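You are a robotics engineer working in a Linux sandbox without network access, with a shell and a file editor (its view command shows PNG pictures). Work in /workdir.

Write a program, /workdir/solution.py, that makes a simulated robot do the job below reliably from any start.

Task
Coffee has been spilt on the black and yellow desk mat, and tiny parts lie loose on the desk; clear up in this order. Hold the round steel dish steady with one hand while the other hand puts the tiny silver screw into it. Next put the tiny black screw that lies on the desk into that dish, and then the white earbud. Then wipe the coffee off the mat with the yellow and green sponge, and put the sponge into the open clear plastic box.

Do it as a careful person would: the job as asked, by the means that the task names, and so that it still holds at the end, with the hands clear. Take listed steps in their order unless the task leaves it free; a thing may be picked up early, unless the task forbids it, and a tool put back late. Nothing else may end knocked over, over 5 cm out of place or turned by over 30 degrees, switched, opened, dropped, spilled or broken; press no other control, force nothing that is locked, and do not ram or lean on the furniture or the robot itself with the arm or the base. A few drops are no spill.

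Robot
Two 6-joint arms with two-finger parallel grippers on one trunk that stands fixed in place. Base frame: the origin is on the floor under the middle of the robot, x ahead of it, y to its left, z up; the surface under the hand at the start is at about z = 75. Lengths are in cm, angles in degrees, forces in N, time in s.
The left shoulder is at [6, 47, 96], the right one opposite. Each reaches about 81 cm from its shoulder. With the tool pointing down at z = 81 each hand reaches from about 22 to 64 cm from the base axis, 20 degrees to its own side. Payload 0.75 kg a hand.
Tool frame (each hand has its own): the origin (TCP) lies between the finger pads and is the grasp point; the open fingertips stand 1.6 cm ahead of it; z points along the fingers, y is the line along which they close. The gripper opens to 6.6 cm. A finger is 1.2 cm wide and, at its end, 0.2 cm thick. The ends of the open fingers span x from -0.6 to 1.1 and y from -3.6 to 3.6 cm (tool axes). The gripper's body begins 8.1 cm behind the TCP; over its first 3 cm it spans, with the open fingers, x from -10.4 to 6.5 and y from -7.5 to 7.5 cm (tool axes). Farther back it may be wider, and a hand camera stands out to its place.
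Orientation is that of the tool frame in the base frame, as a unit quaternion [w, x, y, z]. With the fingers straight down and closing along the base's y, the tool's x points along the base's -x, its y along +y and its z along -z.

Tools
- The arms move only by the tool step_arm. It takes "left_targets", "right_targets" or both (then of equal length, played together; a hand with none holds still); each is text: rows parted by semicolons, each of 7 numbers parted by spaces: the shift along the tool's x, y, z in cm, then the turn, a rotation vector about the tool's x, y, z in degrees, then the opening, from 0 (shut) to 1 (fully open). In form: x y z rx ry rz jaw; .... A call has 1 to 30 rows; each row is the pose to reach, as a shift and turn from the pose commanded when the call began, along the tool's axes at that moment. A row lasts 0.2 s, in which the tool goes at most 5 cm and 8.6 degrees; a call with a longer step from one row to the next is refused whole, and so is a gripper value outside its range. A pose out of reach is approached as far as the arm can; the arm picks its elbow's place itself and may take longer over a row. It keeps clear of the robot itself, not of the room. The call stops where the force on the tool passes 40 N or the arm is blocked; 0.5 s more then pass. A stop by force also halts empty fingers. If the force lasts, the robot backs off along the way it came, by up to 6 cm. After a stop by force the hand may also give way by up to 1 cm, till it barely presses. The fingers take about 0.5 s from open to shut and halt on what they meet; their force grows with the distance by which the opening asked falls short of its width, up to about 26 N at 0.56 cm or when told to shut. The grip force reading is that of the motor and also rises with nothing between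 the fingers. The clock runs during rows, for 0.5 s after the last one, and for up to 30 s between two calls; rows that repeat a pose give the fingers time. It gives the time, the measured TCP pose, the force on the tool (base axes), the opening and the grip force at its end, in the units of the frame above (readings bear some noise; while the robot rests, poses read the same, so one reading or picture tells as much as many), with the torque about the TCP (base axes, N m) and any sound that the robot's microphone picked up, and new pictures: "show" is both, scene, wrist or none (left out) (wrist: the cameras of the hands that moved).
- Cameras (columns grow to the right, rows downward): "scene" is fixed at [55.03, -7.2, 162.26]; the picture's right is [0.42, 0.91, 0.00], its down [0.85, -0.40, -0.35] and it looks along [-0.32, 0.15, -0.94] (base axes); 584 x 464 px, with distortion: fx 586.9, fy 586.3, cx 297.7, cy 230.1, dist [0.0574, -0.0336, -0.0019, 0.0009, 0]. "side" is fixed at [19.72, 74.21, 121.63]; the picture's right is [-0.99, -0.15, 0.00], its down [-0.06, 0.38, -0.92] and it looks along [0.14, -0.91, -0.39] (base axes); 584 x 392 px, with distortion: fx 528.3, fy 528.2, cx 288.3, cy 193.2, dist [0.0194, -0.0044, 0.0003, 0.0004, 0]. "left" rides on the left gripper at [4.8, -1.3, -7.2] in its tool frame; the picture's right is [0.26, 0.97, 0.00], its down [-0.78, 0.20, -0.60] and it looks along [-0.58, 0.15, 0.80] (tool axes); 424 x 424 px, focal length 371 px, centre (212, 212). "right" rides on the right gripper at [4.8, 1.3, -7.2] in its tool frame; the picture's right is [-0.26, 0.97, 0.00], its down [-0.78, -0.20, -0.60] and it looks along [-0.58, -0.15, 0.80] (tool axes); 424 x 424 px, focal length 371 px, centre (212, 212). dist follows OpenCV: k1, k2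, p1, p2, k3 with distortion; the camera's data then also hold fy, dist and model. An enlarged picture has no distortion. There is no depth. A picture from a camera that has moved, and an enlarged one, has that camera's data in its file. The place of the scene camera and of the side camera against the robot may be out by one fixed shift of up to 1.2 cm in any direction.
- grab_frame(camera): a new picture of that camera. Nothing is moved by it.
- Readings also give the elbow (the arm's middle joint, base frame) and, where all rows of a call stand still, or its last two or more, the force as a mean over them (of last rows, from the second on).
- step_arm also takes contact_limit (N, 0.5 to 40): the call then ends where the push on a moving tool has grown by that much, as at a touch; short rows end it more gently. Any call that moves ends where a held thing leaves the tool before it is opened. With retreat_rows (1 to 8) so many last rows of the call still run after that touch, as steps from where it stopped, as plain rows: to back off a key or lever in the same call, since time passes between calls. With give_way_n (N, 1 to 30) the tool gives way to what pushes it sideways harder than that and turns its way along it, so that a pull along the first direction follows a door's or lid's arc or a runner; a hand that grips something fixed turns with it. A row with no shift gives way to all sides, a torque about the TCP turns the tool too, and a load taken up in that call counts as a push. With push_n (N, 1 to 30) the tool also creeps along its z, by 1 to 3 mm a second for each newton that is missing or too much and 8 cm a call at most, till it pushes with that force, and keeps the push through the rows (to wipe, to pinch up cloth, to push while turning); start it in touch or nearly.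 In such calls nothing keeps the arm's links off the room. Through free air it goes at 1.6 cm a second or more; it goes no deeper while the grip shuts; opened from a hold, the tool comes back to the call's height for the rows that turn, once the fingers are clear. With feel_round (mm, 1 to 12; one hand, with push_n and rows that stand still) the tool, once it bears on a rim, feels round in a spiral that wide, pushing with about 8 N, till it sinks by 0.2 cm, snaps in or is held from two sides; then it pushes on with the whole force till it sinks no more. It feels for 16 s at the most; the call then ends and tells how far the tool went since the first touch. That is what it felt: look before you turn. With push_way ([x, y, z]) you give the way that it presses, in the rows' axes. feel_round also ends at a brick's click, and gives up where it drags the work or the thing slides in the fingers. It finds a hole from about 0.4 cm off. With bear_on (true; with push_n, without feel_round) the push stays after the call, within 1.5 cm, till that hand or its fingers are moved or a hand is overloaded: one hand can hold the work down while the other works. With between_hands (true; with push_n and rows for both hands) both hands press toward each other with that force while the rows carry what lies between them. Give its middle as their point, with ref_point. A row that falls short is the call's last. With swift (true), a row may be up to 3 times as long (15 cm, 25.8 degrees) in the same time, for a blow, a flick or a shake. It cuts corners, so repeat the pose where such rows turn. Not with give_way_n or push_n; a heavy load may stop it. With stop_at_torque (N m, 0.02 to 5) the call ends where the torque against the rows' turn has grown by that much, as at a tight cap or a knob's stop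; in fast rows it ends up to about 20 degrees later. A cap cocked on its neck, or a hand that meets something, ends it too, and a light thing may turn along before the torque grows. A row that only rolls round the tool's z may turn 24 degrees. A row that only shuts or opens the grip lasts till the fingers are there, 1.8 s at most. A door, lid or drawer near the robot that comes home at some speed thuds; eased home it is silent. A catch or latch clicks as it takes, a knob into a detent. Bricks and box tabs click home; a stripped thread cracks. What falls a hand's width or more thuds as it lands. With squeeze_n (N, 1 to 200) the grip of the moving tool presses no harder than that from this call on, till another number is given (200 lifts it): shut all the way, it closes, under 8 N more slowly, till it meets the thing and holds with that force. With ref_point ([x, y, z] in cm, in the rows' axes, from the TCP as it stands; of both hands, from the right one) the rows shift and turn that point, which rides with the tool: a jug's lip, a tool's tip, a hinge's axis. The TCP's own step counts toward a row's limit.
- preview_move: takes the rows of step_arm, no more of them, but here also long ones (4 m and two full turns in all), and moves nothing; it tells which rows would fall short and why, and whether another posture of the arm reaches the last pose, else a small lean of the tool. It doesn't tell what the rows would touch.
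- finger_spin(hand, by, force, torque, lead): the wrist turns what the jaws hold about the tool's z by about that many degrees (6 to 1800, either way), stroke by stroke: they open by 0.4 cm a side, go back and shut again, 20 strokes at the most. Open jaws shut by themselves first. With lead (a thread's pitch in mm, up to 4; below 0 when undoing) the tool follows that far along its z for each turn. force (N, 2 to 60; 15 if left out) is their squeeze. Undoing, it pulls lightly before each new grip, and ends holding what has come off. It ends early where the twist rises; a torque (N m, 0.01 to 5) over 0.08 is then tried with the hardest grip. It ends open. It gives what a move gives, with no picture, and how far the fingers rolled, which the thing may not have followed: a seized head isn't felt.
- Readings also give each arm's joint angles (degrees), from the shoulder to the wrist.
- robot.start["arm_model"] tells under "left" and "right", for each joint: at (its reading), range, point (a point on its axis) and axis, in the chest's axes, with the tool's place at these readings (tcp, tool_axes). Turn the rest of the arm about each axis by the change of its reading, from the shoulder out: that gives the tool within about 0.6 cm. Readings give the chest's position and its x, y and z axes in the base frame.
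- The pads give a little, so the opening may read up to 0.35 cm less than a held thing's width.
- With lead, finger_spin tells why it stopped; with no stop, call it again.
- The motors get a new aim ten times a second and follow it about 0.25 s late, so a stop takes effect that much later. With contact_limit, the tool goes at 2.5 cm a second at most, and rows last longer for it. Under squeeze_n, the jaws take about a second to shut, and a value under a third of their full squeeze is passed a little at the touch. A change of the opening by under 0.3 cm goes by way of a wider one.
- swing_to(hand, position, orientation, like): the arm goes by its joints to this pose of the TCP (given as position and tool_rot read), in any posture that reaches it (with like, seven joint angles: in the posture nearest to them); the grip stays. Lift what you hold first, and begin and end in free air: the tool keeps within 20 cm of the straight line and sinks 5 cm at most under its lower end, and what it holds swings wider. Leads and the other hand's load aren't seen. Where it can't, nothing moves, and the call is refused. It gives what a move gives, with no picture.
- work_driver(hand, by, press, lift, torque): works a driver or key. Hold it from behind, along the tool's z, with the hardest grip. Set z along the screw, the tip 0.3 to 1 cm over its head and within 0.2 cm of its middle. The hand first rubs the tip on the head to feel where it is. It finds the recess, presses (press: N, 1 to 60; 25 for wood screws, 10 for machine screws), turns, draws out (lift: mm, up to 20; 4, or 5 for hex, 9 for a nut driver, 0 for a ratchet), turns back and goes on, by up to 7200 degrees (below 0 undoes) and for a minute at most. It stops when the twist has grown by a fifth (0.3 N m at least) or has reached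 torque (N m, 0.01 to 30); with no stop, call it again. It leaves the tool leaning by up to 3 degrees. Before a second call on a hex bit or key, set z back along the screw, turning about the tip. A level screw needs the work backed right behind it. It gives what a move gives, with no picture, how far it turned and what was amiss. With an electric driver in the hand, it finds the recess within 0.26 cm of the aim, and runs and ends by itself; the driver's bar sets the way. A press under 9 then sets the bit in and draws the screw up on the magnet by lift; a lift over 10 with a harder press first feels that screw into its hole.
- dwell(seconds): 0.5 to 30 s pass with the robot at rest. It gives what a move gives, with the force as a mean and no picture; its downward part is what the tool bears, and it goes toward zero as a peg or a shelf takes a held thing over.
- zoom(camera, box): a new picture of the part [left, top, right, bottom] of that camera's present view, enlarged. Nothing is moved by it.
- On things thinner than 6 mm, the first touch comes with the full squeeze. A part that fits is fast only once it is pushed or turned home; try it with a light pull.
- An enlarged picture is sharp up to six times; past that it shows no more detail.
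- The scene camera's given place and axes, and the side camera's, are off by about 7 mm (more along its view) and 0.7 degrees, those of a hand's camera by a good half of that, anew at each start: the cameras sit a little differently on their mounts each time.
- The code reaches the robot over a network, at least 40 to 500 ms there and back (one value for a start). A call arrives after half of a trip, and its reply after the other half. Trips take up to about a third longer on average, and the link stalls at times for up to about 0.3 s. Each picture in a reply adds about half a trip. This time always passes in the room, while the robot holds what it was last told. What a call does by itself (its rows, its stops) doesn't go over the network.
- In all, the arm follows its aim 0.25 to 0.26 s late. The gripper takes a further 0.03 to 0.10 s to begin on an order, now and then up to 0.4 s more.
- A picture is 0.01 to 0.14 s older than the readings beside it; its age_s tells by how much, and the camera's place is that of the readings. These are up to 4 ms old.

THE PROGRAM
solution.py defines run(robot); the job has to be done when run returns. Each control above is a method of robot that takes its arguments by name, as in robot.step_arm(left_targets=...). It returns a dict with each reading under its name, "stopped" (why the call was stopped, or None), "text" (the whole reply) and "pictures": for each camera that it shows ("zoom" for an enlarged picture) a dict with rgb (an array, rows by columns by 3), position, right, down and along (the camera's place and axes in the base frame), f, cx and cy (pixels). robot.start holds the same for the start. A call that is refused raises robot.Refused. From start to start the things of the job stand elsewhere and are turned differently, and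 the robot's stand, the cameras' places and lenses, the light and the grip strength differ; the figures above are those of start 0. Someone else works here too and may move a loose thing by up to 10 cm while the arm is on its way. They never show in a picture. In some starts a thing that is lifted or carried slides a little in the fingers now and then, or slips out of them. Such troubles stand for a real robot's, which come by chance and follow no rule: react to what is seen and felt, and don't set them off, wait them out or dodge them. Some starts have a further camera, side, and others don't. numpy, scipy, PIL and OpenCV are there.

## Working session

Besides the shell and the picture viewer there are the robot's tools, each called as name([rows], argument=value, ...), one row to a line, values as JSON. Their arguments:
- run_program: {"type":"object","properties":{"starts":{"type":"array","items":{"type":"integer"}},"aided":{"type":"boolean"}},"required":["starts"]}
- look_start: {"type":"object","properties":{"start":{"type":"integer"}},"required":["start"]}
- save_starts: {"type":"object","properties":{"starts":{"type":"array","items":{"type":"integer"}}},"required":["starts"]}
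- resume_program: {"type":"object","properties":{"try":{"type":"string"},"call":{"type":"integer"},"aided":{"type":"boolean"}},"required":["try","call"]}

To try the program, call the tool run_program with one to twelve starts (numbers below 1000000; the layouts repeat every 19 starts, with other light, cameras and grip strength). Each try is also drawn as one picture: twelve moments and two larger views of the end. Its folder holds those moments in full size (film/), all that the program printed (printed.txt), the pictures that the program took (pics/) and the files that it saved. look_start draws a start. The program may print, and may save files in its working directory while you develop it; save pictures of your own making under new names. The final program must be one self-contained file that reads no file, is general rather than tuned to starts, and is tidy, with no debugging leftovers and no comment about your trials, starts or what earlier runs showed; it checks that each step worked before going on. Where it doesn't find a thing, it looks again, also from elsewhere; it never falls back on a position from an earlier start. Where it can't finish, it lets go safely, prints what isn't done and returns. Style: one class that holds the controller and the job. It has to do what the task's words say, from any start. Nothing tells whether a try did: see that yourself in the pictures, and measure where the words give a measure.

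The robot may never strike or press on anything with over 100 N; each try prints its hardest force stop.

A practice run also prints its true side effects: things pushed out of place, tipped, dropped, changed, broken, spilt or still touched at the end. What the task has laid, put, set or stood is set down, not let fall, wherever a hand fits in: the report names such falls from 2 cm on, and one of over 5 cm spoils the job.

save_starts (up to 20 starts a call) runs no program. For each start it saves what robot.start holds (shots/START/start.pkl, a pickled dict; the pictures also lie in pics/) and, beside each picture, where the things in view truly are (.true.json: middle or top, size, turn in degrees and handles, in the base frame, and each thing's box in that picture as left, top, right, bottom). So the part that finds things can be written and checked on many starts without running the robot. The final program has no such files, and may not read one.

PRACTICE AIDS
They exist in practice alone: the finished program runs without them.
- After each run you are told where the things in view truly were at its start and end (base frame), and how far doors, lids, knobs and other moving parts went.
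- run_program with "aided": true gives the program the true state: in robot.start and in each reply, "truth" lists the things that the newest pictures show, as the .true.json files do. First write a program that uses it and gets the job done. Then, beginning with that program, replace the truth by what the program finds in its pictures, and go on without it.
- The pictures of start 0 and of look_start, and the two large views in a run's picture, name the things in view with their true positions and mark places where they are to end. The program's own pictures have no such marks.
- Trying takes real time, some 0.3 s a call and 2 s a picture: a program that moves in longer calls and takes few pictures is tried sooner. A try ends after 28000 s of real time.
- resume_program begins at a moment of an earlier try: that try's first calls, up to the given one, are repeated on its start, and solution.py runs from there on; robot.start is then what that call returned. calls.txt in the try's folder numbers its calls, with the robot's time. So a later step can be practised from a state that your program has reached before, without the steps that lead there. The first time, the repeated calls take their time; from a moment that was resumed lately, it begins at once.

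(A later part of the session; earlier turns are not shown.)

```bash
cd /workdir; cat src/a_head.py src/b_geometry.py src/c_views.py
```

```text
"""Clear the desk: two screws and an earbud into the dish, wipe up the coffee, box the sponge.

The motor readings are off by several degrees, so the program first calibrates both arms and
the cameras against each other on the grain of the desk. All later poses are true ones.

A pose is [x, y, z, lean x, lean y, yaw]: the point between the ends of the fingers (cm), how
far the wrist leans toward the base's x and y, and the turn from the start's heading (degrees).
"""
from functools import lru_cache
from itertools import product
from types import SimpleNamespace

import cv2
import numpy as np
from scipy import ndimage
from scipy.optimize import least_squares, minimize
from scipy.spatial import cKDTree
from scipy.spatial.transform import Rotation

DESK = 75.0
MAT = DESK + 0.3
WORK_AREA = (27.0, 66.0, -46.0, 44.0)       # x from, x to, y from, y to
DISH = SimpleNamespace(size=(14.94, 14.94), corner=7.47, top=DESK + 4.1, taper=1.6, faint=0.1)
BOX = SimpleNamespace(size=(16.0, 8.8), corner=2.3, top=DESK + 6.0, taper=0.8, faint=0.03)
SPONGE = SimpleNamespace(size=(9.5, 6.5), corner=0.8, top=DESK + 3.1, taper=0.0)
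EARBUD = SimpleNamespace(size=(2.5, 2.5), corner=1.25, top=DESK + 2.1, taper=0.0)
SCREW = SimpleNamespace(size=(1.6, 0.6), corner=0.3, top=DESK + 0.6, taper=0.0)
DISH_FLOOR = DESK + 1.3
EARBUD_RADIUS = 1.1
HOVER = DESK + 7.0                          # fingertips clear of every loose thing
CRUISE = DESK + 12.0
PARKING_POSES = (28, 48, 101, 0, 0, -20), (22, 63, 101, 0, 0, 25), (44, 48, 101, 0, 0, -20)    # of the left hand
PRELOAD = 0.35                              # how far below the desk the fingers aim, to be sure to touch it
RIM_LEAN = 20.0                             # the wall of the dish slopes outward
RIM_OPENING = 2.6
SPONGE_GIVE = 1.0                           # how far a finger may press into it in passing
SPONGE_GRIP = DESK + 1.3
SPONGE_OFFSET = 1.2                         # gripped ahead of its middle, so that it hangs deeper into the box
STROKE = 3.0
ATTEMPTS = 6

DOWN = np.diag([-1.0, 1.0, -1.0])
TIP = np.array([0.32, 0.0, 1.6])            # between the ends of the fingers, tool frame
OPEN = 6.6
WRIST_BEHIND_TIP = 21.6
REACH = 58.3                                # shoulder to wrist, with the elbow still bent
LINK = 30.3                                 # upper arm and forearm
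JOINTS = [0, 1, 3, 4, 5, 6]
JOINT_LAG = np.radians([0.13, 1.2, 0.4, 0.1, 0.25, 0.1])
JOINT_SAG = np.radians([0.0, -0.6, -0.3, 0.0, -0.2, 0.0])
GRAIN_STEP = 0.1
NO_BALLS = np.empty((0, 4))


# ---------------------------------------------------------------- geometry and kinematics

def turn(vector):
    return cv2.Rodrigues(np.asarray(vector, float))[0]


def turn_vector(matrix):
    return Rotation.from_matrix(matrix).as_rotvec()


def squared_up(matrix):
    u, _, v = np.linalg.svd(np.asarray(matrix, float))
    return u @ v


def heading(degrees):
    return np.stack([np.cos(np.radians(degrees)), np.sin(np.radians(degrees))], -1)


def bearing(vector):
    return np.degrees(np.arctan2(vector[1], vector[0]))


def aligned(yaw_near, yaw):
    """Of a yaw and its opposite, the one that is nearer."""
    return (yaw - yaw_near + 90) % 180 - 90 + yaw_near


def length(vectors):
    return np.linalg.norm(vectors, axis=-1)


def at_level(xy, z):
    xy = np.asarray(xy, float)
    return np.concatenate([xy, np.broadcast_to(z, xy.shape[:-1])[..., None]], -1)


def axes_of(pose):
    """Tool axes (as columns) of one pose or of an array of poses."""
    angles = np.radians(np.asarray(pose, float)[..., 3:])
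    lean = np.stack([-angles[..., 1], angles[..., 0], 0 * angles[..., 0]], -1)
    return (Rotation.from_rotvec(lean) * Rotation.from_rotvec(angles * [0, 0, 1])).as_matrix() @ DOWN


def pose_from(tip, axes, yaw_near):
    up = -axes[:, 2]
    lean = up[:2] / np.sinc(np.arccos(np.clip(up[2], -1, 1)) / np.pi)
    yaw = bearing((turn([lean[1], -lean[0], 0]) @ axes @ DOWN)[:, 0])
    return np.r_[tip, np.degrees(lean), (yaw - yaw_near + 180) % 360 - 180 + yaw_near]


def shifted(pose, x=0.0, y=0.0, z=0.0):
    return pose + np.array([x, y, z, 0, 0, 0])


def at_height(pose, z):
    return shifted(pose, z=z - pose[2])


def backed_to(pose, z):
    """The pose moved along its fingers till the tip is at height z."""
    along = axes_of(pose)[:, 2]
    return shifted(pose, *(along * (z - pose[2]) / along[2]))


def forward(arm, angles):
    """TCP, tool axes and Jacobian at these joint angles."""
    rotation, shift = np.eye(3), np.zeros(3)
    axes, points = [], []
    for axis, point, change in zip(arm.axis, arm.point, angles - arm.at):
        axes.append(rotation @ axis)
        points.append(rotation @ point + shift)
        rotation = rotation @ turn(axis * change)
        shift = points[-1] - rotation @ point
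    tcp = rotation @ arm.tcp + shift
    return tcp, rotation @ arm.tool_axes, np.hstack([np.cross(axes, tcp - points), axes]).T


def inverse(arm, tcp, axes, angles):
    """Joint angles near the given ones that put the TCP there."""
    weight = np.array([1, 1, 1, 20, 20, 20])
    for _ in range(20):
        place, rotation, jacobian = forward(arm, angles)
        error = np.r_[tcp - place, turn_vector(axes @ rotation.T)] * weight
        if length(error) < 1e-3:
            break
        jacobian = jacobian * weight[:, None]
        step = np.linalg.solve(jacobian.T @ jacobian + 0.3 * np.eye(6), jacobian.T @ error)
        angles = angles + step * min(1.0, 0.3 / np.abs(step).max())
    return angles


def stretch(arm, pose):
    """Distance from the shoulder to the wrist."""
    return length(pose[..., :3] - WRIST_BEHIND_TIP * axes_of(pose)[..., 2] - arm.shoulder)


def within_reach(arm, pose):
    """The pose, leaning toward the shoulder as far as the reach calls for."""
    pose = np.array(pose, float)
    home = arm.shoulder[:2] - pose[:2]
    while stretch(arm, pose) > REACH and length(pose[3:5]) < 60:
        pose[3:5] += 0.25 * home / length(home)
    return pose


def finger_section(side, opening, back):
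    """Corners (tool frame) of a finger's cross-section at this distance from its end."""
    outer = min(0.28 + 0.477 * back, 2.7)
    rear = 0.8 + 0.19 * back + 0.6 * (back > 6)
    front = -0.16 - 0.373 * min(back, 7.5)
    return np.array([[x, side * (opening / 2 + y), TIP[2] - back]
                     for x in (rear, front) for y in (0.108 * back, outer)])


@lru_cache
def hand_balls(opening):
    """Balls (x, y, z from the tip in tool axes, and radius) that outline the fingers and the hand."""
    balls = []
    for side, back in product((-1, 1), (0, 0.6, 1.3, 2, 2.7, 3.3, 3.9, 4.5, 5.1, 6, 7.5, 9)):
        corners = finger_section(side, opening, back)
        balls += [[*point, 0] for point in (corners[1], corners[3], corners[[1, 3]].mean(0), corners[2])]
    balls += [[x, y, -8.9, 1.6] for x, y in product((-1.5, 1.5), np.linspace(-6.2, 6.2, 6))]
    balls += [[5.2, y, -8.6, 1.5] for y in (-1.3, 1.3)]
    balls += [[x, 0, -11.3, 2.9] for x in (-9.3, -5.5, 3)]
    balls += [[0, 0, z, 4.0] for z in (-13, -16.5, -20, -23)]
    return np.array(balls) - [*TIP, 0]


def hand_at(poses, opening):
    """The hand's balls in the base frame, for one pose or for an array of poses."""
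    balls = hand_balls(opening)
    centres = poses[..., None, :3] + balls[:, :3] @ axes_of(poses).swapaxes(-1, -2)
    return at_level(centres, balls[:, 3])


def arm_at(arm, poses, opening):
    """The balls of the hand together with those of the forearm and the upper arm."""
    wrist = poses[..., :3] - WRIST_BEHIND_TIP * axes_of(poses)[..., 2]
    span = arm.shoulder - wrist
    up = np.cross(np.cross(span, [0, 0, 1]), span)
    bend = up * (np.sqrt(np.maximum(LINK ** 2 - length(span) ** 2 / 4, 0)) / length(up))[..., None]
    links = [wrist + share * span + (1 - abs(2 * share - 1)) * bend for share in np.arange(1, 13) / 12]
    return np.concatenate([hand_at(poses, opening), at_level(np.stack(links, -2), 4.0)], -2)


def swept_by(arm, path, opening):
    poses = np.vstack([np.linspace(start, stop, int(length((stop - start) / [1, 1, 1, 4, 4, 4]) / 4) + 2)
                       for start, stop in zip(path, path[1:])])
    return arm_at(arm, poses, opening).reshape(-1, 4)


def parking_pose(arm, eye):
    """A pose beside the work area in which the arm hides little of it from this eye."""
    rays = at_level(grid_over(WORK_AREA, 2.0), DESK).reshape(-1, 1, 3) - eye

    def hidden(pose):
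        balls = arm_at(arm, pose, OPEN)
        return (length(np.cross(rays, balls[:, :3] - eye)) < balls[:, 3] * length(rays)).any(1).mean().round(1)

    return min(np.array(PARKING_POSES, float) * [1, arm.side, 1, 1, arm.side, arm.side], key=hidden)


def resting_on(poses, opening, z):
    """The poses, raised or lowered till the lowest corner of a finger is at height z."""
    balls = hand_at(poses, opening)
    return poses + np.multiply.outer(z - balls[..., 2].min(-1), [0, 0, 1, 0, 0, 0])


def gap_to_thing(balls, thing):
    """Room between the balls and a thing, taken as a solid prism that tapers downward."""
    shape = thing.shape
    flat = (balls[..., :2] - thing.place) @ np.transpose([heading(thing.yaw), heading(thing.yaw + 90)])
    flat = abs(flat) - np.array(shape.size) / 2 + shape.corner
    above = balls[..., 2] - shape.top - 0.1
    beside = length(np.maximum(flat, 0)) + np.minimum(flat.max(-1), 0) - shape.corner
    beside = beside + 0.7 * shape.taper * np.maximum(-above, 0) / (shape.top - DESK)
    gap = np.hypot(np.maximum(beside, 0), np.maximum(above, 0)) + np.minimum(np.maximum(beside, above), 0)
    return (gap - balls[..., 3]).min(-1)


def gap_to_balls(balls, others):
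    gaps = [cKDTree(others[others[:, 3] == radius, :3]).query(balls[..., :3])[0] - radius
            for radius in np.unique(others[:, 3])]
    return (np.min(gaps, 0, initial=np.inf) - balls[..., 3]).min(-1)


def leans(most, step):
    grid = grid_over((-most, most + 1, -most, most + 1), step).reshape(-1, 2)
    return grid[length(grid) <= most]


def poses_from(*choices):
    """One row for every way to pick from each list of choices."""
    choices = [np.reshape(choice, (len(choice), -1)) for choice in choices]
    picks = np.indices([len(choice) for choice in choices]).reshape(len(choices), -1)
    return np.hstack([choice[pick] for choice, pick in zip(choices, picks)]).astype(float)


# ---------------------------------------------------------------- pictures

def make_view(picture):
    return SimpleNamespace(
        rgb=np.asarray(picture["rgb"]), place=np.array(picture["position"], float),
        axes=squared_up(np.transpose([picture["right"], picture["down"], picture["along"]])),
        focal=np.array([picture["f"], picture.get("fy") or picture["f"]], float),
        centre=np.array([picture["cx"], picture["cy"]]) - 0.5, dist=picture.get("dist"),
        clear=np.ones(np.shape(picture["rgb"])[:2], np.uint8))


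def changed(record, **fields):
    return SimpleNamespace(**{**vars(record), **fields})


def mounted(view, arm):
    tcp, axes, _ = forward(arm, view.motors + arm.offset)
    return changed(view, place=tcp + axes @ arm.camera_place, axes=axes @ arm.camera_axes)


def project(view, points):
    local = (np.asarray(points, float) - view.place) @ view.axes
    flat = local[..., :2] / np.maximum(local[..., 2:], 0.05)
    if view.dist is not None:
        k1, k2, p1, p2, k3 = view.dist
        x, y = np.moveaxis(np.clip(flat, -0.9, 0.9), -1, 0)
        r = x * x + y * y
        gain = 1 + k1 * r + k2 * r ** 2 + k3 * r ** 3
        flat = np.stack([x * gain + 2 * p1 * x * y + p2 * (r + 2 * x * x),
                         y * gain + p1 * (r + 2 * y * y) + 2 * p2 * x * y], -1)
    return flat * view.focal + view.centre


def sample(image, pixels):
    return ndimage.map_coordinates(image, [pixels[..., 1], pixels[..., 0]], order=1, mode="nearest")


def in_sight(view, points):
    pixels = project(view, points)
    return ndimage.map_coordinates(view.clear, [pixels[..., 1], pixels[..., 0]], order=0) > 0


def blur(image, sigma):
    return cv2.GaussianBlur(image.astype(np.float32), (0, 0), sigma)


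def blur_within(image, mask, sigma):
    mask = mask.astype(np.float32)
    if image.ndim == 3:
        mask = np.dstack([mask] * 3)
    return blur(image * mask, sigma) / (blur(mask, sigma) + 1e-6)


def disc(radius):
    return cv2.getStructuringElement(cv2.MORPH_ELLIPSE, (2 * int(round(radius)) + 1,) * 2)


def grid_over(area, step):
    return np.stack(np.meshgrid(np.arange(area[0], area[1], step), np.arange(area[2], area[3], step),
                                indexing="ij"), -1)


def pixel_size(view, points):
    """Width of the bit of level surface that one pixel covers at these points."""
    depth = np.maximum((points - view.place) @ view.axes[:, 2], 1.0)
    return depth / view.focal[0] * np.sqrt(depth / np.maximum(view.place[2] - points[..., 2], 1.0))


def plan_view(view, grid, z, coarsest=0.25):
    """The picture as seen from above on the level z, and where it shows that level."""
    points = at_level(grid, z)
    pixels = project(view, points).astype(np.float32)
    size = pixel_size(view, points)
    seen = (cv2.remap(view.clear, pixels, None, cv2.INTER_NEAREST) > 0) & (size < coarsest)
    image = view.rgb.astype(np.float32)
    if seen.any():
        sigma = 0.45 * (grid[1, 0, 0] - grid[0, 0, 0]) / np.median(size[seen])
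        if sigma > 0.5:
            image = blur(image, sigma)
    return cv2.remap(image, pixels, None, cv2.INTER_LINEAR, borderMode=cv2.BORDER_REPLICATE), seen


# ---------------------------------------------------------------- calibration

def grain(view, grid):
    """Fine texture of the desk top, free of brightness and contrast."""
    image, seen = plan_view(view, grid, DESK, 0.2)
    shade = np.log(image.mean(2) + 15)
    fine = blur_within(shade, seen, 0.8) - blur_within(shade, seen, 2.5)
    return fine / np.sqrt(blur_within(fine * fine, seen, 3) + 2e-5) * seen, seen


def match_grain(view, grid, reference, radius, half=15):
    """Pairs of places: where the view puts a patch of grain, and where the reference has it."""
    texture, seen = grain(view, grid)
    cover = cv2.blur(seen.astype(np.float32), (2 * half + 1,) * 2)
    span = int(radius / GRAIN_STEP)
    padded = np.pad(reference, span)
    pairs = []
    for i, j in product(*(range(half, n - half, half) for n in texture.shape)):
        if cover[i, j] < 0.85 or reference[i, j] == 0:
            continue
        fit = cv2.matchTemplate(padded[i - half:i + half + 1 + 2 * span, j - half:j + half + 1 + 2 * span],
                                texture[i - half:i + half + 1, j - half:j + half + 1], cv2.TM_CCORR_NORMED)
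        _, best, _, (b, a) = cv2.minMaxLoc(fit)
        if best > 0.35 and 0 < a < 2 * span and 0 < b < 2 * span:
            before, after = fit[[a - 1, a], [b, b - 1]], fit[[a + 1, a], [b, b + 1]]
            peak = np.array([a, b]) - span + 0.5 * (before - after) / (before - 2 * best + after - 1e-9)
            pairs.append([grid[i, j], grid[i, j] + peak * GRAIN_STEP])
    return np.reshape(pairs, (-1, 2, 2))


def register(view, grid, reference):
    """Lay a hand view on the reference. Gives its matching rays (camera axes) and their places."""
    spread = np.array([0.7, 0.7, 0.7, 0.05, 0.05, 0.05])
    random = np.random.default_rng(0)
    for radius, tolerance in ((5.0, 0.4), (2.0, 0.25), (0.8, 0.2)):
        pairs = match_grain(view, grid, reference, radius)
        if len(pairs) < 20:
            return None
        rays = at_level(pairs[:, 0], DESK) - view.place
        motion = np.stack([np.broadcast_to(unit, rays.shape) for unit in np.eye(3)]
                          + [np.cross(unit, rays) for unit in np.eye(3)], -1)
        motion = (motion[:, :2] - (rays[:, :2] / rays[:, 2:])[..., None] * motion[:, 2:]) * spread
        moved = pairs[:, 1] - pairs[:, 0]
        damping = np.eye(6) * (tolerance / 2) ** 2
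        draws = random.integers(len(pairs), size=(800, 3))
        system = motion[draws].reshape(-1, 6, 6)
        guesses = np.linalg.solve(system.swapaxes(1, 2) @ system + damping,
                                  system.swapaxes(1, 2) @ moved[draws].reshape(-1, 6, 1))[..., 0]
        misses = length(np.einsum("mij,nj->nmi", motion, guesses) - moved)
        guess = guesses[np.argmax(np.exp(-(misses / tolerance) ** 2).sum(1) - 0.1 * (guesses ** 2).sum(1))]
        for _ in range(6):
            miss = length(motion @ guess - moved)
            weight = np.exp(-0.5 * (miss / tolerance) ** 2)[:, None]
            system = (motion * weight[..., None]).reshape(-1, 6)
            guess = np.linalg.solve(system.T @ system + damping, system.T @ (moved * weight).ravel())
        good = miss < tolerance
        found = rays[good] @ view.axes, pairs[good, 1]
        guess = guess * spread
        view = changed(view, place=view.place + guess[:3], axes=turn(guess[3:]) @ view.axes)
    return found if good.sum() >= max(30, 0.5 * len(good)) else None


def fingertip_edges():
    """Points along the edges that outline the open fingertips in a hand camera."""
    edges = []
    for side in (-1, 1):
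        end, back = finger_section(side, OPEN, 0.0), finger_section(side, OPEN, 2.0)
        for start, stop in ((back[1], end[1]), (end[0], end[2]), (end[2], back[2])):
            edges.append(np.linspace(start, stop, 12)[1:-1][::side])
    return np.array(edges)


def fit_fingertips(views, place, axes):
    """Place of a hand camera in the tool frame, from where the open fingertips show."""
    shade = np.log(np.sort([view.rgb.mean(2) for view in views], 0)[-2:].mean(0) + 10)
    camera = changed(views[0], place=place, axes=axes)
    edges = fingertip_edges()
    pixels = project(camera, edges)
    along = pixels[:, -1] - pixels[:, 0]
    outward = (along[:, ::-1] * [-1, 1] / length(along)[:, None])[:, None]
    shift = np.zeros(3)
    for span, gap in ((1.5, 6.0), (0.3, 2.5), (0.08, 1.5)):
        shifts = shift + np.array(list(product(np.linspace(-span, span, 21), repeat=3)))
        pixels = project(camera, edges - shifts[:, None, None])
        soft = blur(shade, gap / 1.5)
        contrast = sample(soft, pixels + gap * outward) - sample(soft, pixels - gap * outward)
        shift = shifts[np.argmax(contrast.mean((1, 2)))]
    return place + shift
```

```bash
cd /workdir; cat src/d_find.py
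```

```text
# ---------------------------------------------------------------- finding things

def tones(image):
    """Logarithms of the brightness, of red over green and of blue over green."""
    red, green, blue = np.moveaxis(np.log(image.astype(np.float32) + 5), -1, 0)
    return np.stack([green, red - green, blue - green], -1)


def wood_hue(views):
    """The commonest warm hue in one camera's pictures: that of the bare desk."""
    grid = grid_over(WORK_AREA, 0.5)
    colours = np.concatenate([image[seen] for image, seen in (plan_view(view, grid, DESK) for view in views)])
    hues = tones(colours[(colours[:, 1] > 90) & (colours.max(1) < 250)])[:, 1:]
    counts, reds, blues = np.histogram2d(*hues.T, bins=60, range=[(-0.15, 0.45), (-0.7, -0.1)])
    red, blue = np.unravel_index(np.argmax(blur(counts, 2)), counts.shape)
    return np.array([reds[red], blues[blue]]) + 0.005


def plan_tones(view, grid, z, coarsest=0.25):
    """Brightness, redness and blueness of a plan view, each against that of the bare desk."""
    light, red, blue = np.moveaxis(tones(view.rgb[::4, ::4]) - [0, *view.wood], -1, 0)
    bare = is_wood(light - 5, red, blue)
    level = np.median(light[bare]) if bare.sum() > 100 else 5.0
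    image, seen = plan_view(view, grid, z, coarsest)
    return *np.moveaxis(tones(image) - np.float32([level, *view.wood]), -1, 0), seen


def is_wood(light, red, blue):
    return (light > -0.9) & (abs(red) < 0.08) & (blue < 0.09) & (blue > -0.2)


def is_green(light, red, blue):
    return (light > -1.9) & (red < -0.25) & (red + blue < -0.15)


def is_coffee(light, red, blue):
    return red > np.where(light < -0.6, 0.15, 0.3)


def is_yellow(light, red, blue):
    return (light > -0.8) & (abs(red) < 0.2) & (blue < -0.35)


def is_black(light, red, blue):
    return (light < -0.6) & (abs(red + 0.1) < 0.2) & (blue > 0.03)


def is_white(light, red, blue):
    return (light > -0.6) & (blue - red > 0.13) & (red > -0.3) & (blue < 0.55)


def share_of(views, grid, z, test):
    """Which share of the views finds each place of the plan to pass the test, and where any view looks."""
    passed, count = np.zeros((2, *grid.shape[:2]), np.float32)
    for view in views:
        *colour, seen = plan_tones(view, grid, z)
        passed += seen & test(*colour)
        count += seen
    return passed / np.maximum(count, 1), count > 0


def around(place, radius):
    return place[0] - radius, place[0] + radius, place[1] - radius, place[1] + radius


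def blobs(mask, grid, least, most):
    """The places in each connected part of the mask whose area (square cm) lies in this range."""
    step = grid[1, 0, 0] - grid[0, 0, 0]
    _, labels, stats, _ = cv2.connectedComponentsWithStats(mask.astype(np.uint8))
    return [grid[labels == n] for n, area in enumerate(stats[:, 4] * step ** 2) if n and least < area < most]


def off_background(field, width):
    levels = np.clip(128 + 60 * field, 0, 255).astype(np.uint8)
    return field - blur(cv2.medianBlur(levels, int(width) | 1) - 127.5, 3) / 60


def sighting(shape, place, yaw, score, shade=0.0):
    return SimpleNamespace(shape=shape, place=np.array(place, float), yaw=float(yaw), score=float(score), shade=shade)


def merged(sightings):
    """One sighting for each place at which there are any, the best supported first."""
    groups = []
    for one in sorted(sightings, key=lambda one: -one.score):
        group = next((group for group in groups if length(group[0].place - one.place) < 0.7), [])
        if not group:
            groups.append(group)
        group.append(one)
    found = []
    for group in groups:
        weights = np.array([one.score for one in group])
        ways = np.exp(1j * np.radians([one.yaw for one in group]))
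        axis = np.sqrt(weights @ ways ** 2)
        yaw = np.angle(axis, deg=True) + 180 * ((weights @ ways / axis).real < 0)
        place = np.average([one.place for one in group], 0, weights)
        found.append(sighting(group[0].shape, place, yaw, weights.sum(), np.median([one.shade for one in group])))
    return sorted(found, key=lambda one: -one.score)


@lru_cache
def screw_shape(yaw, step):
    """Plan of a screw whose head lies toward this yaw."""
    grid = grid_over((-1.08, 1.09, -1.08, 1.09), step)
    along, across = grid @ heading(yaw), abs(grid @ heading(yaw + 90))
    return blur((abs(along) < 0.78) & (across < np.where(along > 0.45, 0.3, 0.15)), 0.045 / step)


def screws_in(view, area):
    """The screws in a view: they stand out from the wood by being grey, dark or glinting."""

    def oddness(grid):
        light, red, blue, seen = plan_tones(view, grid, DESK + 0.25, 0.11)
        cm = 1 / (grid[1, 0, 0] - grid[0, 0, 0])
        shade = off_background(light, 1.6 * cm)
        odd = np.clip(off_background(blue - red, 1.6 * cm) + abs(shade) / 4, 0, 0.3).astype(np.float32) * seen
        desk_edge = cv2.morphologyEx(cv2.blur(odd, (int(0.5 * cm), 1)), cv2.MORPH_OPEN, np.ones((1, int(3 * cm) | 1)))
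        plain = is_wood(light, red, blue) & seen
        return np.maximum(odd - desk_edge, 0) * (blur(plain, 0.5 * cm) > 0.2), shade, plain

    grid, found = grid_over(area, 0.08), []
    for blob in blobs(blur(oddness(grid)[0], 1.2) > 0.1, grid, 0.2, 2.5):
        patch = grid_over(around(blob.mean(0), 1.7), 0.03)
        odd, shade, plain = oddness(patch)
        if plain.mean() < 0.5:
            continue
        fits = [(cv2.minMaxLoc(cv2.matchTemplate(odd, screw_shape(yaw, 0.03), cv2.TM_CCOEFF_NORMED))[1::2], yaw)
                for yaw in range(0, 360, 6)]
        (score, (j, i)), yaw = max(fits)
        shape = screw_shape(yaw, 0.03)
        window = np.s_[i:i + len(shape), j:j + len(shape)]
        place = patch[window].mean((0, 1))
        probes = place + np.array([(1.1, 0), (-1.1, 0), (-0.2, 0.55), (-0.2, -0.55)]) @ heading([yaw, yaw + 90])
        ends, flanks = sample(blur(plain, 3), (probes - patch[0, 0])[:, ::-1] / 0.03).reshape(2, 2)
        if score > 0.66 and ends.max() > 0.85 and flanks.min() > 0.5:
            found.append(sighting(SCREW, place, yaw, (score - 0.6) / 0.3, np.median(shade[window][shape > 0.7])))
    return found


def find_screw(views, area, black):
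    screws = merged([screw for view in views for screw in screws_in(view, area)])
    return next((screw for screw in screws if screw.score > 0.9 and (screw.shade < -0.55) == black), None)


def find_earbud(views, area):
    """A white ball, alone on the wood."""
    grid, found = grid_over(area, 0.1), []
    for view in views:
        light, red, blue, seen = plan_tones(view, grid, DESK + EARBUD_RADIUS)
        white = cv2.morphologyEx((seen & is_white(light, red, blue)).astype(np.uint8), cv2.MORPH_OPEN, disc(4))
        for blob in blobs(white, grid, 2.0, 8.0):
            ray = at_level(blob.mean(0), DESK + EARBUD_RADIUS) - view.place
            steepness = -ray[2] / length(ray)
            short, long = 2 * np.sqrt(np.linalg.eigvalsh(np.cov(blob.T)))
            misfit = abs(short - EARBUD_RADIUS) + abs(long * steepness - EARBUD_RADIUS)
            ring = abs(length(grid - blob.mean(0)) - long - 0.6) < 0.3
            if misfit < 0.45 and seen[ring].mean() > 0.8 and is_wood(light, red, blue)[ring].mean() > 0.5:
                found.append(sighting(EARBUD, blob.mean(0), 0, steepness * (1 - misfit)))
    return next(iter(merged(found)), None)


def outline(size, corner, yaw=0.0, spacing=0.25):
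    """Points round a rectangle with round corners, and the outward directions there."""
    points, normals = [], []
    middles = (np.array(size) / 2 - corner) * [(1, 1), (-1, 1), (-1, -1), (1, -1)]
    for quarter, (middle, following) in enumerate(zip(middles, np.roll(middles, -1, 0))):
        arc = heading(90 * (quarter + np.arange(0, 1, spacing / (corner * np.pi / 2))))
        side = np.linspace(middle, following, int(length(following - middle) / spacing), endpoint=False)
        outward = np.tile(heading(90 * (quarter + 1)), (len(side), 1))
        points += [middle + corner * arc, side + corner * outward]
        normals += [arc, outward]
    axes = np.array([heading(yaw), heading(yaw + 90)])
    return np.vstack(points) @ axes, np.vstack(normals) @ axes


def fit_outline(field, grid, shape, order):
    """Best place and yaw of an outline in a field of edges, given as complex directions raised to the order."""
    step = grid[1, 0, 0] - grid[0, 0, 0]
    half = int(length(shape.size) / 2 / step) + 2

    def misfit(guess):
        points, normals = outline(shape.size, shape.corner, guess[2])
        edges = sample(field, ((points + guess[:2] - grid[0, 0]) / step)[:, ::-1])
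        return -np.mean((edges * (normals @ [1, -1j]) ** order).real)

    guesses = []
    for yaw in range(0, 180, 4) if shape.size[0] > shape.size[1] else [0]:
        points, normals = outline(shape.size, shape.corner, yaw)
        kernel = np.zeros((2 * half + 1,) * 2, np.complex64)
        np.add.at(kernel, tuple(np.round(points / step + half).astype(int).T), (normals @ [1, 1j]) ** order)
        fit = sum(cv2.filter2D(part(field).astype(np.float32), -1, part(kernel).copy(), borderType=cv2.BORDER_CONSTANT)
                  for part in (np.real, np.imag))
        _, best, _, (j, i) = cv2.minMaxLoc(fit)
        guesses.append((best, *grid[i, j], yaw))
    guess = np.array(max(guesses)[1:])
    best = minimize(misfit, guess, method="Nelder-Mead",
                    options=dict(initial_simplex=[guess, *(guess + np.diag([0.15, 0.15, 2]))], xatol=0.02, fatol=1))
    return sighting(shape, best.x[:2], best.x[2], -best.fun)


def without(view, things):
    """The view with these things masked."""
    clear = view.clear.copy()
    for thing in things:
        points, normals = outline(thing.shape.size, thing.shape.corner, thing.yaw, 0.7)
        points = points + thing.place
        hull = np.vstack([at_level(points + 0.2 * normals, thing.shape.top),
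                          at_level(points - thing.shape.taper * normals, DESK)])
        hull = hull[(hull - view.place) @ view.axes[:, 2] > 1]
        if len(hull) > 2:
            cv2.fillConvexPoly(clear, cv2.convexHull(project(view, hull).astype(np.int32)), 0)
    return changed(view, clear=clear)


def slopes(field):
    down, right = np.gradient(blur(field, 0.8))
    return down + 1j * right


def find_rim(views, area, shape):
    """The rim of the dish or of the box: the edges that all views put at the same place at its height."""
    grid = grid_over(area, 0.12)
    total, count = 0, 0
    for view in views:
        light, red, blue, seen = plan_tones(view, grid, shape.top)
        seen = cv2.erode(seen.astype(np.uint8), disc(2))
        edges = slopes(light) ** 2 + (2 * slopes(blue - red)) ** 2
        if shape is BOX:
            edges *= cv2.erode(((light > -0.75) & (blue > -0.3)).astype(np.uint8), disc(1))
        total = total + seen * edges / (abs(edges) + shape.faint ** 2)
        count = count + seen
    found = fit_outline(total / np.maximum(count, 1), grid, shape, 2)
    return found if found.score > 0.4 else None


def find_sponge(views, area):
    grid = grid_over(area, 0.12)
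    green, seen = share_of(views, grid, SPONGE.top, is_green)
    edges = -slopes(blur_within(green > 0.4, seen, 1.0)) * cv2.erode(seen.astype(np.uint8), disc(2))
    found = fit_outline(edges / 0.3, grid, SPONGE, 1)
    return found if found.score > 0.42 else None


def shows_over_rim(view, dish, places):
    """Whether the camera can see these places on the floor of the dish."""
    rays = view.place - at_level(places, DISH_FLOOR)
    return length(places + rays[..., :2] / rays[..., 2:] * (DISH.top - DISH_FLOOR) - dish.place) < 6.6


def clutter_in(view, dish):
    """The area (square cm) of the dish's smooth floor that shows fine detail. Every part adds to it."""
    grid = grid_over(around(dish.place, 5), 0.06)
    light, _, _, seen = plan_tones(view, grid, DISH_FLOOR + 0.3)
    seen &= (length(grid - dish.place) < 4.4) & shows_over_rim(view, dish, grid)
    detail = blur(abs(blur(light, 1) - blur_within(light, seen, 3)) * seen, 2)
    return (seen & (detail > 0.025)).sum() * 0.06 ** 2


def lies_in(sponge, box):
    offset = sponge.place - box.place
    return abs(offset @ heading(box.yaw)) < 3.6 and abs(offset @ heading(box.yaw + 90)) < 1.8


def find_coffee(views, area):
    """The places in the largest brown patch that has the black and yellow of the mat all round it."""
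    grid = grid_over(area, 0.12)
    brown, yellow, black = (share_of(views, grid, MAT, test)[0] for test in (is_coffee, is_yellow, is_black))
    brown = cv2.morphologyEx((brown > 0.3).astype(np.uint8), cv2.MORPH_OPEN, disc(1))
    patches = []
    for blob in blobs(cv2.morphologyEx(brown, cv2.MORPH_CLOSE, disc(5)), grid, 0.15, 100):
        distance = cKDTree(blob).query(grid, distance_upper_bound=4.0)[0]
        if (yellow + black)[abs(distance - 0.9) < 0.4].mean() > 0.6 and (yellow[distance < 4.0] > 0.6).mean() > 0.1:
            patches.append(blob)
    return max(patches, key=len, default=None)
```

```bash
cd /workdir; cat src/m_job.py
```

```text
# ---------------------------------------------------------------- controller and job

class Setback(Exception):
    """A step went wrong: the hands let go and retreat, and the step is tried again."""


class DeskJob:
    def __init__(self, robot):
        self.robot = robot
        self.reading = robot.start
        self.scene = make_view(robot.start["pictures"]["scene"])
        self.left, self.right = self.arms = [self.make_arm("left", 1), self.make_arm("right", -1)]
        self.calibrated = False
        self.wood = {}                      # the desk's hue in each camera
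        self.things = {}                    # what stands on the desk
        self.loose = ["earbud", "black screw", "silver screw"]
        self.spots = {}                     # where each part was let go, from the middle of the dish
        self.clutter = np.inf               # what the dish showed before the present part
        self.doubted = np.full(2, np.inf)   # where a hand's camera last failed to confirm a thing
        self.coffee = None
        self.wiped = None                   # the area that has been wiped
        self.setbacks = 0                   # in the present step

    # -------- arm state

    def make_arm(self, name, side):
        model, chest = self.reading["arm_model"][name], np.array(self.reading["chest position"])
        axis, point = np.array(model["axis"])[JOINTS], np.array(model["point"])[JOINTS] + chest
        tcp, axes = self.read_tool(name)
        camera = make_view(self.reading["pictures"][name])
        at = np.radians(model["at"])[JOINTS]
        arm = SimpleNamespace(
            name=name, side=side, at=at, axis=axis / length(axis)[:, None], point=point, shoulder=point[1],
            tcp=model["tcp"] + chest, tool_axes=squared_up(np.transpose(model["tool_axes"])),
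            camera_place=(camera.place - tcp) @ axes, camera_axes=axes.T @ camera.axes,
            offset=np.zeros(6), aim=at.copy(), opening=OPEN, hold=None, easy_yaw=-45.0 * side)
        return changed(arm, home=parking_pose(arm, self.scene.place))

    def read_tool(self, name):
        w, x, y, z = self.reading[name + "_tool_rot"]
        return np.array(self.reading[name + "_position"], float), Rotation.from_quat([x, y, z, w]).as_matrix()

    def motors(self, arm):
        coarse = np.radians(self.reading[arm.name + "_joint angles"])[JOINTS]
        return inverse(arm, *self.read_tool(arm.name), coarse)

    def pose(self, arm):
        tcp, axes, _ = forward(arm, self.motors(arm) + arm.offset)
        return pose_from(tcp + axes @ TIP, axes, arm.easy_yaw)

    def width(self, arm):
        return self.reading[arm.name + "_grip_width"]

    def force(self, arm):
        return self.reading[arm.name + "_grasp_force"]

    def other(self, arm):
        return self.right if arm is self.left else self.left

    # -------- motion

    def send(self, arm, aims, openings, **options):
        """One call, with a row for each aim of the joints. False where it ended early for a harmless reason."""
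        origin, origin_axes, _ = forward(arm, arm.aim + JOINT_SAG)
        rows = []
        for aim, opening in zip(aims, openings):
            tcp, axes, _ = forward(arm, aim + JOINT_SAG)
            row = np.r_[(tcp - origin) @ origin_axes, np.degrees(turn_vector(origin_axes.T @ axes)), opening / OPEN]
            rows.append(" ".join(f"{value:.4f}" for value in row))
        try:
            self.reading = self.robot.step_arm(**{arm.name + "_targets": "; ".join(rows)}, **options)
        except self.robot.Refused as refusal:
            raise Setback(f"a move was refused: {refusal}") from refusal
        stop = self.reading["stopped"]
        arm.aim = self.motors(arm) - JOINT_SAG if stop else aims[-1]
        arm.opening = openings[-1]
        if stop and "left the tool" not in stop and self.pose(arm)[2] > DESK + 0.7:
            raise Setback(stop)
        return not stop

    def play(self, arm, goals, opening, free):
        """Run through these joint angles. Every joint is led by the lag that its friction causes."""
        angles = self.motors(arm)
        lead, aims = arm.aim - angles, []
        for goal in goals:
            wanted = np.clip(lead + 12 * (goal - angles), -JOINT_LAG, JOINT_LAG)
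            most = 0.7 * JOINT_LAG + 0.3 * abs(lead)
            lead, angles = lead + np.clip(wanted - lead, -most, most), goal
            aims.append(angles + lead)
        arrived = self.send(arm, aims, [opening] * len(aims))
        if arrived and free:
            reached = self.motors(arm)
            arm.aim = reached + np.clip(lead + 0.25 * (angles - reached), -1.2 * JOINT_LAG, 1.2 * JOINT_LAG)
        return arrived

    def move(self, arm, *path, speed=2.2, opening=None, free=True):
        """Follow straight lines through the poses, easing in and out; speed is in cm a row."""
        here, knots, marks = self.pose(arm), [self.motors(arm)], [0.0]
        for pose in path:
            way, twist = length((pose - here).reshape(2, 3))
            count = int(max(way / 5, twist / 12)) + 1
            for knot in np.linspace(here, pose, count + 1)[1:]:
                knot = within_reach(arm, knot)
                axes = axes_of(knot)
                knots.append(inverse(arm, knot[:3] - axes @ TIP, axes, knots[-1] + arm.offset) - arm.offset)
                marks.append(marks[-1] + max(way / speed, twist / min(5.0, 4 * speed), 1e-3) / count)
            here = pose
        pace = np.cumsum(np.r_[0.1, 0.3, 0.6, np.ones(max(0, int(marks[-1]) - 1)), 0.6, 0.3, 0.1])
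        goals = np.transpose([np.interp(pace / pace[-1] * marks[-1], marks, joint) for joint in np.transpose(knots)])
        opening = arm.opening if opening is None else opening
        return all(self.play(arm, part, opening, free) for part in np.array_split(goals, (len(goals) + 29) // 30))

    def grip(self, arm, opening, squeeze=200, free=True):
        """Move the fingers. A free arm first drops its lead, which would make it creep."""
        for _ in range(3):
            aim = self.motors(arm) if free else arm.aim
            if self.send(arm, [aim] * 3, [arm.opening, opening, opening], squeeze_n=squeeze):
                break

    def pinch(self, arm, sink):
        """Shut the fingers on the desk, sinking by this much; slowly, since a quick finger flicks a screw away."""
        tcp, axes, _ = forward(arm, arm.aim)
        lower = inverse(arm, tcp - [0, 0, sink], axes, arm.aim)
        self.send(arm, np.linspace(arm.aim, lower, 24), np.linspace(arm.opening, 0, 24), squeeze_n=200)
        self.grip(arm, 0.0, free=False)

    def withdraw(self, arm):
        """Draw the fingers out the way they went in."""
        if self.pose(arm)[2] < HOVER - 0.5:
            self.move(arm, backed_to(self.pose(arm), HOVER + 0.5), speed=1.0)

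    def hover(self, arm, pose, opening=None, height=HOVER):
        """Go over the top of everything to a place from which the fingers can slide down into the pose."""
        here, goal = self.pose(arm), backed_to(pose, height)
        self.move(arm, at_height(here, max(here[2], CRUISE - 2)), at_height(goal, max(height + 3, CRUISE)), opening=opening)
        self.move(arm, goal, speed=1.0)

    def descend(self, arm, pose):
        """Go down in two stages, so that the second starts from a known lag."""
        above = backed_to(pose, pose[2] + 1.5)
        self.move(arm, above, speed=1.0)
        if length((self.pose(arm) - above)[:3]) > 1.3:
            raise Setback(f"the {arm.name} hand did not get to its place")
        self.move(arm, pose, speed=0.6, free=False)

    def park(self, arm):
        self.withdraw(arm)
        here = self.pose(arm)
        if length((here - arm.home)[:3]) > 5:
            self.move(arm, at_height(here, max(here[2], CRUISE + 2)), arm.home)

    # -------- cameras

    def placed(self, view):
        """The view with all that is known by now about its camera."""
        view = changed(view, wood=self.wood.get(view.camera))
        if view.camera == "scene":
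            return changed(view, place=self.scene.place, axes=self.scene.axes)
        return mounted(view, getattr(self, view.camera))

    def past_arms(self, view):
        """The view at its true place, with the arms that stand in it masked."""
        view = self.placed(view)
        for arm in self.arms:
            if arm.name != view.camera:
                balls = arm_at(arm, self.pose(arm), round(self.width(arm), 1))
                depths = (balls[:, :3] - view.place) @ view.axes[:, 2]
                for pixel, depth, radius in zip(project(view, balls[:, :3]), depths, balls[:, 3] + 1):
                    if depth > 5:
                        cv2.circle(view.clear, pixel.astype(int).tolist(), int(radius / depth * view.focal[0]), 0, -1)
        return view

    def hand_view(self, arm):
        view = make_view(self.robot.grab_frame(camera=arm.name)["pictures"][arm.name])
        view = changed(view, place=arm.camera_place, axes=arm.camera_axes, camera=arm.name, motors=self.motors(arm))
        for side, backs in product((-1, 1), ((0, 5), (5, 7), (7, 9))):
            corners = np.vstack([finger_section(side, self.width(arm), back) for back in backs])
            cv2.fillConvexPoly(view.clear, cv2.convexHull(project(view, corners).astype(np.int32)), 0)
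        return self.past_arms(changed(view, clear=cv2.erode(view.clear, disc(4))))

    def scene_view(self, box):
        picture = self.robot.zoom(camera="scene", box=[int(edge) for edge in box])["pictures"]["zoom"]
        return self.past_arms(changed(make_view(picture), camera="scene"))

    def scene_close_up(self, area):
        size = np.array(self.scene.rgb.shape[1::-1])
        pixels = project(self.scene, poses_from(area[:2], area[2:], [DESK, BOX.top]))
        first = np.clip(pixels.min(0), 0, size - 80)
        return self.scene_view([*first, *np.clip(pixels.max(0), first + 80, size)])

    def scene_tiles(self):
        """Enlarged, overlapping parts of the scene picture that cover the work area."""
        size = np.array(self.scene.rgb.shape[1::-1])
        tile = (size + 50) // 3
        pixels = project(self.scene, at_level(grid_over(WORK_AREA, 1.0), DESK)).reshape(-1, 2)
        corners = [np.array(share) * (size - tile) for share in product((0, 0.5, 1), repeat=2)]
        return [self.scene_view([*corner, *(corner + tile)]) for corner in corners
                if np.all((pixels > corner + 8) & (pixels < corner + tile - 8), 1).sum() > 40]

    # -------- calibration

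    def tour(self, arm):
        """Pictures of the arm's half of the desk from many sides, other ones after each setback."""
        detour = 2.5 * heading(140 * self.setbacks) * (self.setbacks > 0)
        views = []
        for stop in ((33, 30, 99, 0, 0, -10), (46, 26, 96, 0, -12, -100), (44, 17, 88, 12, 12, -125),
                     (33, 13, 98, 8, 0, -25), (40, 4, 92, -8, 14, -75), (32, 2, 92, 0, 12, -5),
                     (38, 9, 85, -18, 18, -40), (35, 15, 93, 0, 8, 55)):
            self.move(arm, shifted(stop, *detour) * [1, arm.side, 1, 1, arm.side, arm.side], opening=OPEN)
            self.reading = self.robot.dwell(seconds=0.5)
            views.append(self.hand_view(arm))
        self.move(arm, arm.home)
        return views

    def calibrate(self, tiles, tours):
        """Fit joint offsets and camera places so that all views agree on the desk top."""
        grid = grid_over(WORK_AREA, GRAIN_STEP)
        textures, seen = zip(*(grain(tile, grid) for tile in tiles))
        reference = (np.sum(textures, 0) / np.maximum(np.sum(seen, 0), 1)).astype(np.float32)
        bare = cv2.blur(share_of(tiles, grid, DESK, is_wood)[0], (31, 31))
        mounts = [fit_fingertips(views, arm.camera_place, arm.camera_axes) for arm, views in zip(self.arms, tours)]
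        matches = [[], []]
        for found, views in zip(matches, tours):
            for view in views:
                match = register(view, grid, reference)
                if match is not None:
                    rays, places = match
                    on_wood = sample(bare, (places - grid[0, 0])[:, ::-1] / GRAIN_STEP) > 0.5
                    found.append((view, rays, at_level(places, DESK) - self.scene.place, np.where(on_wood, DESK, MAT)))
        if min(map(len, matches)) < 3:
            raise Setback("the cameras could not be matched to each other")
        spread = np.r_[[1.0] * 3, [0.012] * 3, ([0.02] * 3 + [0.04] * 3 + [0.02] * 3 + [0.005] * 3) * 2]

        def fitted(arm, mount, values):
            twist = turn(values[9:])
            return dict(offset=values[:6], camera_axes=twist @ arm.camera_axes,
                        camera_place=TIP + twist @ (mount - TIP) + values[6:9])

        def landing(place, rays, levels):
            return place[:2] + rays[:, :2] * ((levels - place[2]) / rays[:, 2])[:, None]

        def misfit(scaled):
            values, gaps = scaled * spread, []
            for arm, mount, found, part in zip(self.arms, mounts, matches, values[6:].reshape(2, 12)):
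                arm = changed(arm, **fitted(arm, mount, part))
                for view, rays, scene_rays, levels in found:
                    view = mounted(view, arm)
                    gaps.append(landing(view.place, rays @ view.axes.T, levels)
                                - landing(self.scene.place + values[:3], scene_rays @ turn(values[3:6]).T, levels))
            gaps = np.concatenate(gaps).ravel()
            return np.r_[gaps / 0.12 / (1 + (gaps / 0.08) ** 2) ** 0.3, scaled]

        values = least_squares(misfit, np.zeros(len(spread))).x * spread
        self.scene = changed(self.scene, place=self.scene.place + values[:3], axes=turn(values[3:6]) @ self.scene.axes)
        for arm, mount, part in zip(self.arms, mounts, values[6:].reshape(2, 12)):
            vars(arm).update(fitted(arm, mount, part))
        self.calibrated = True
```

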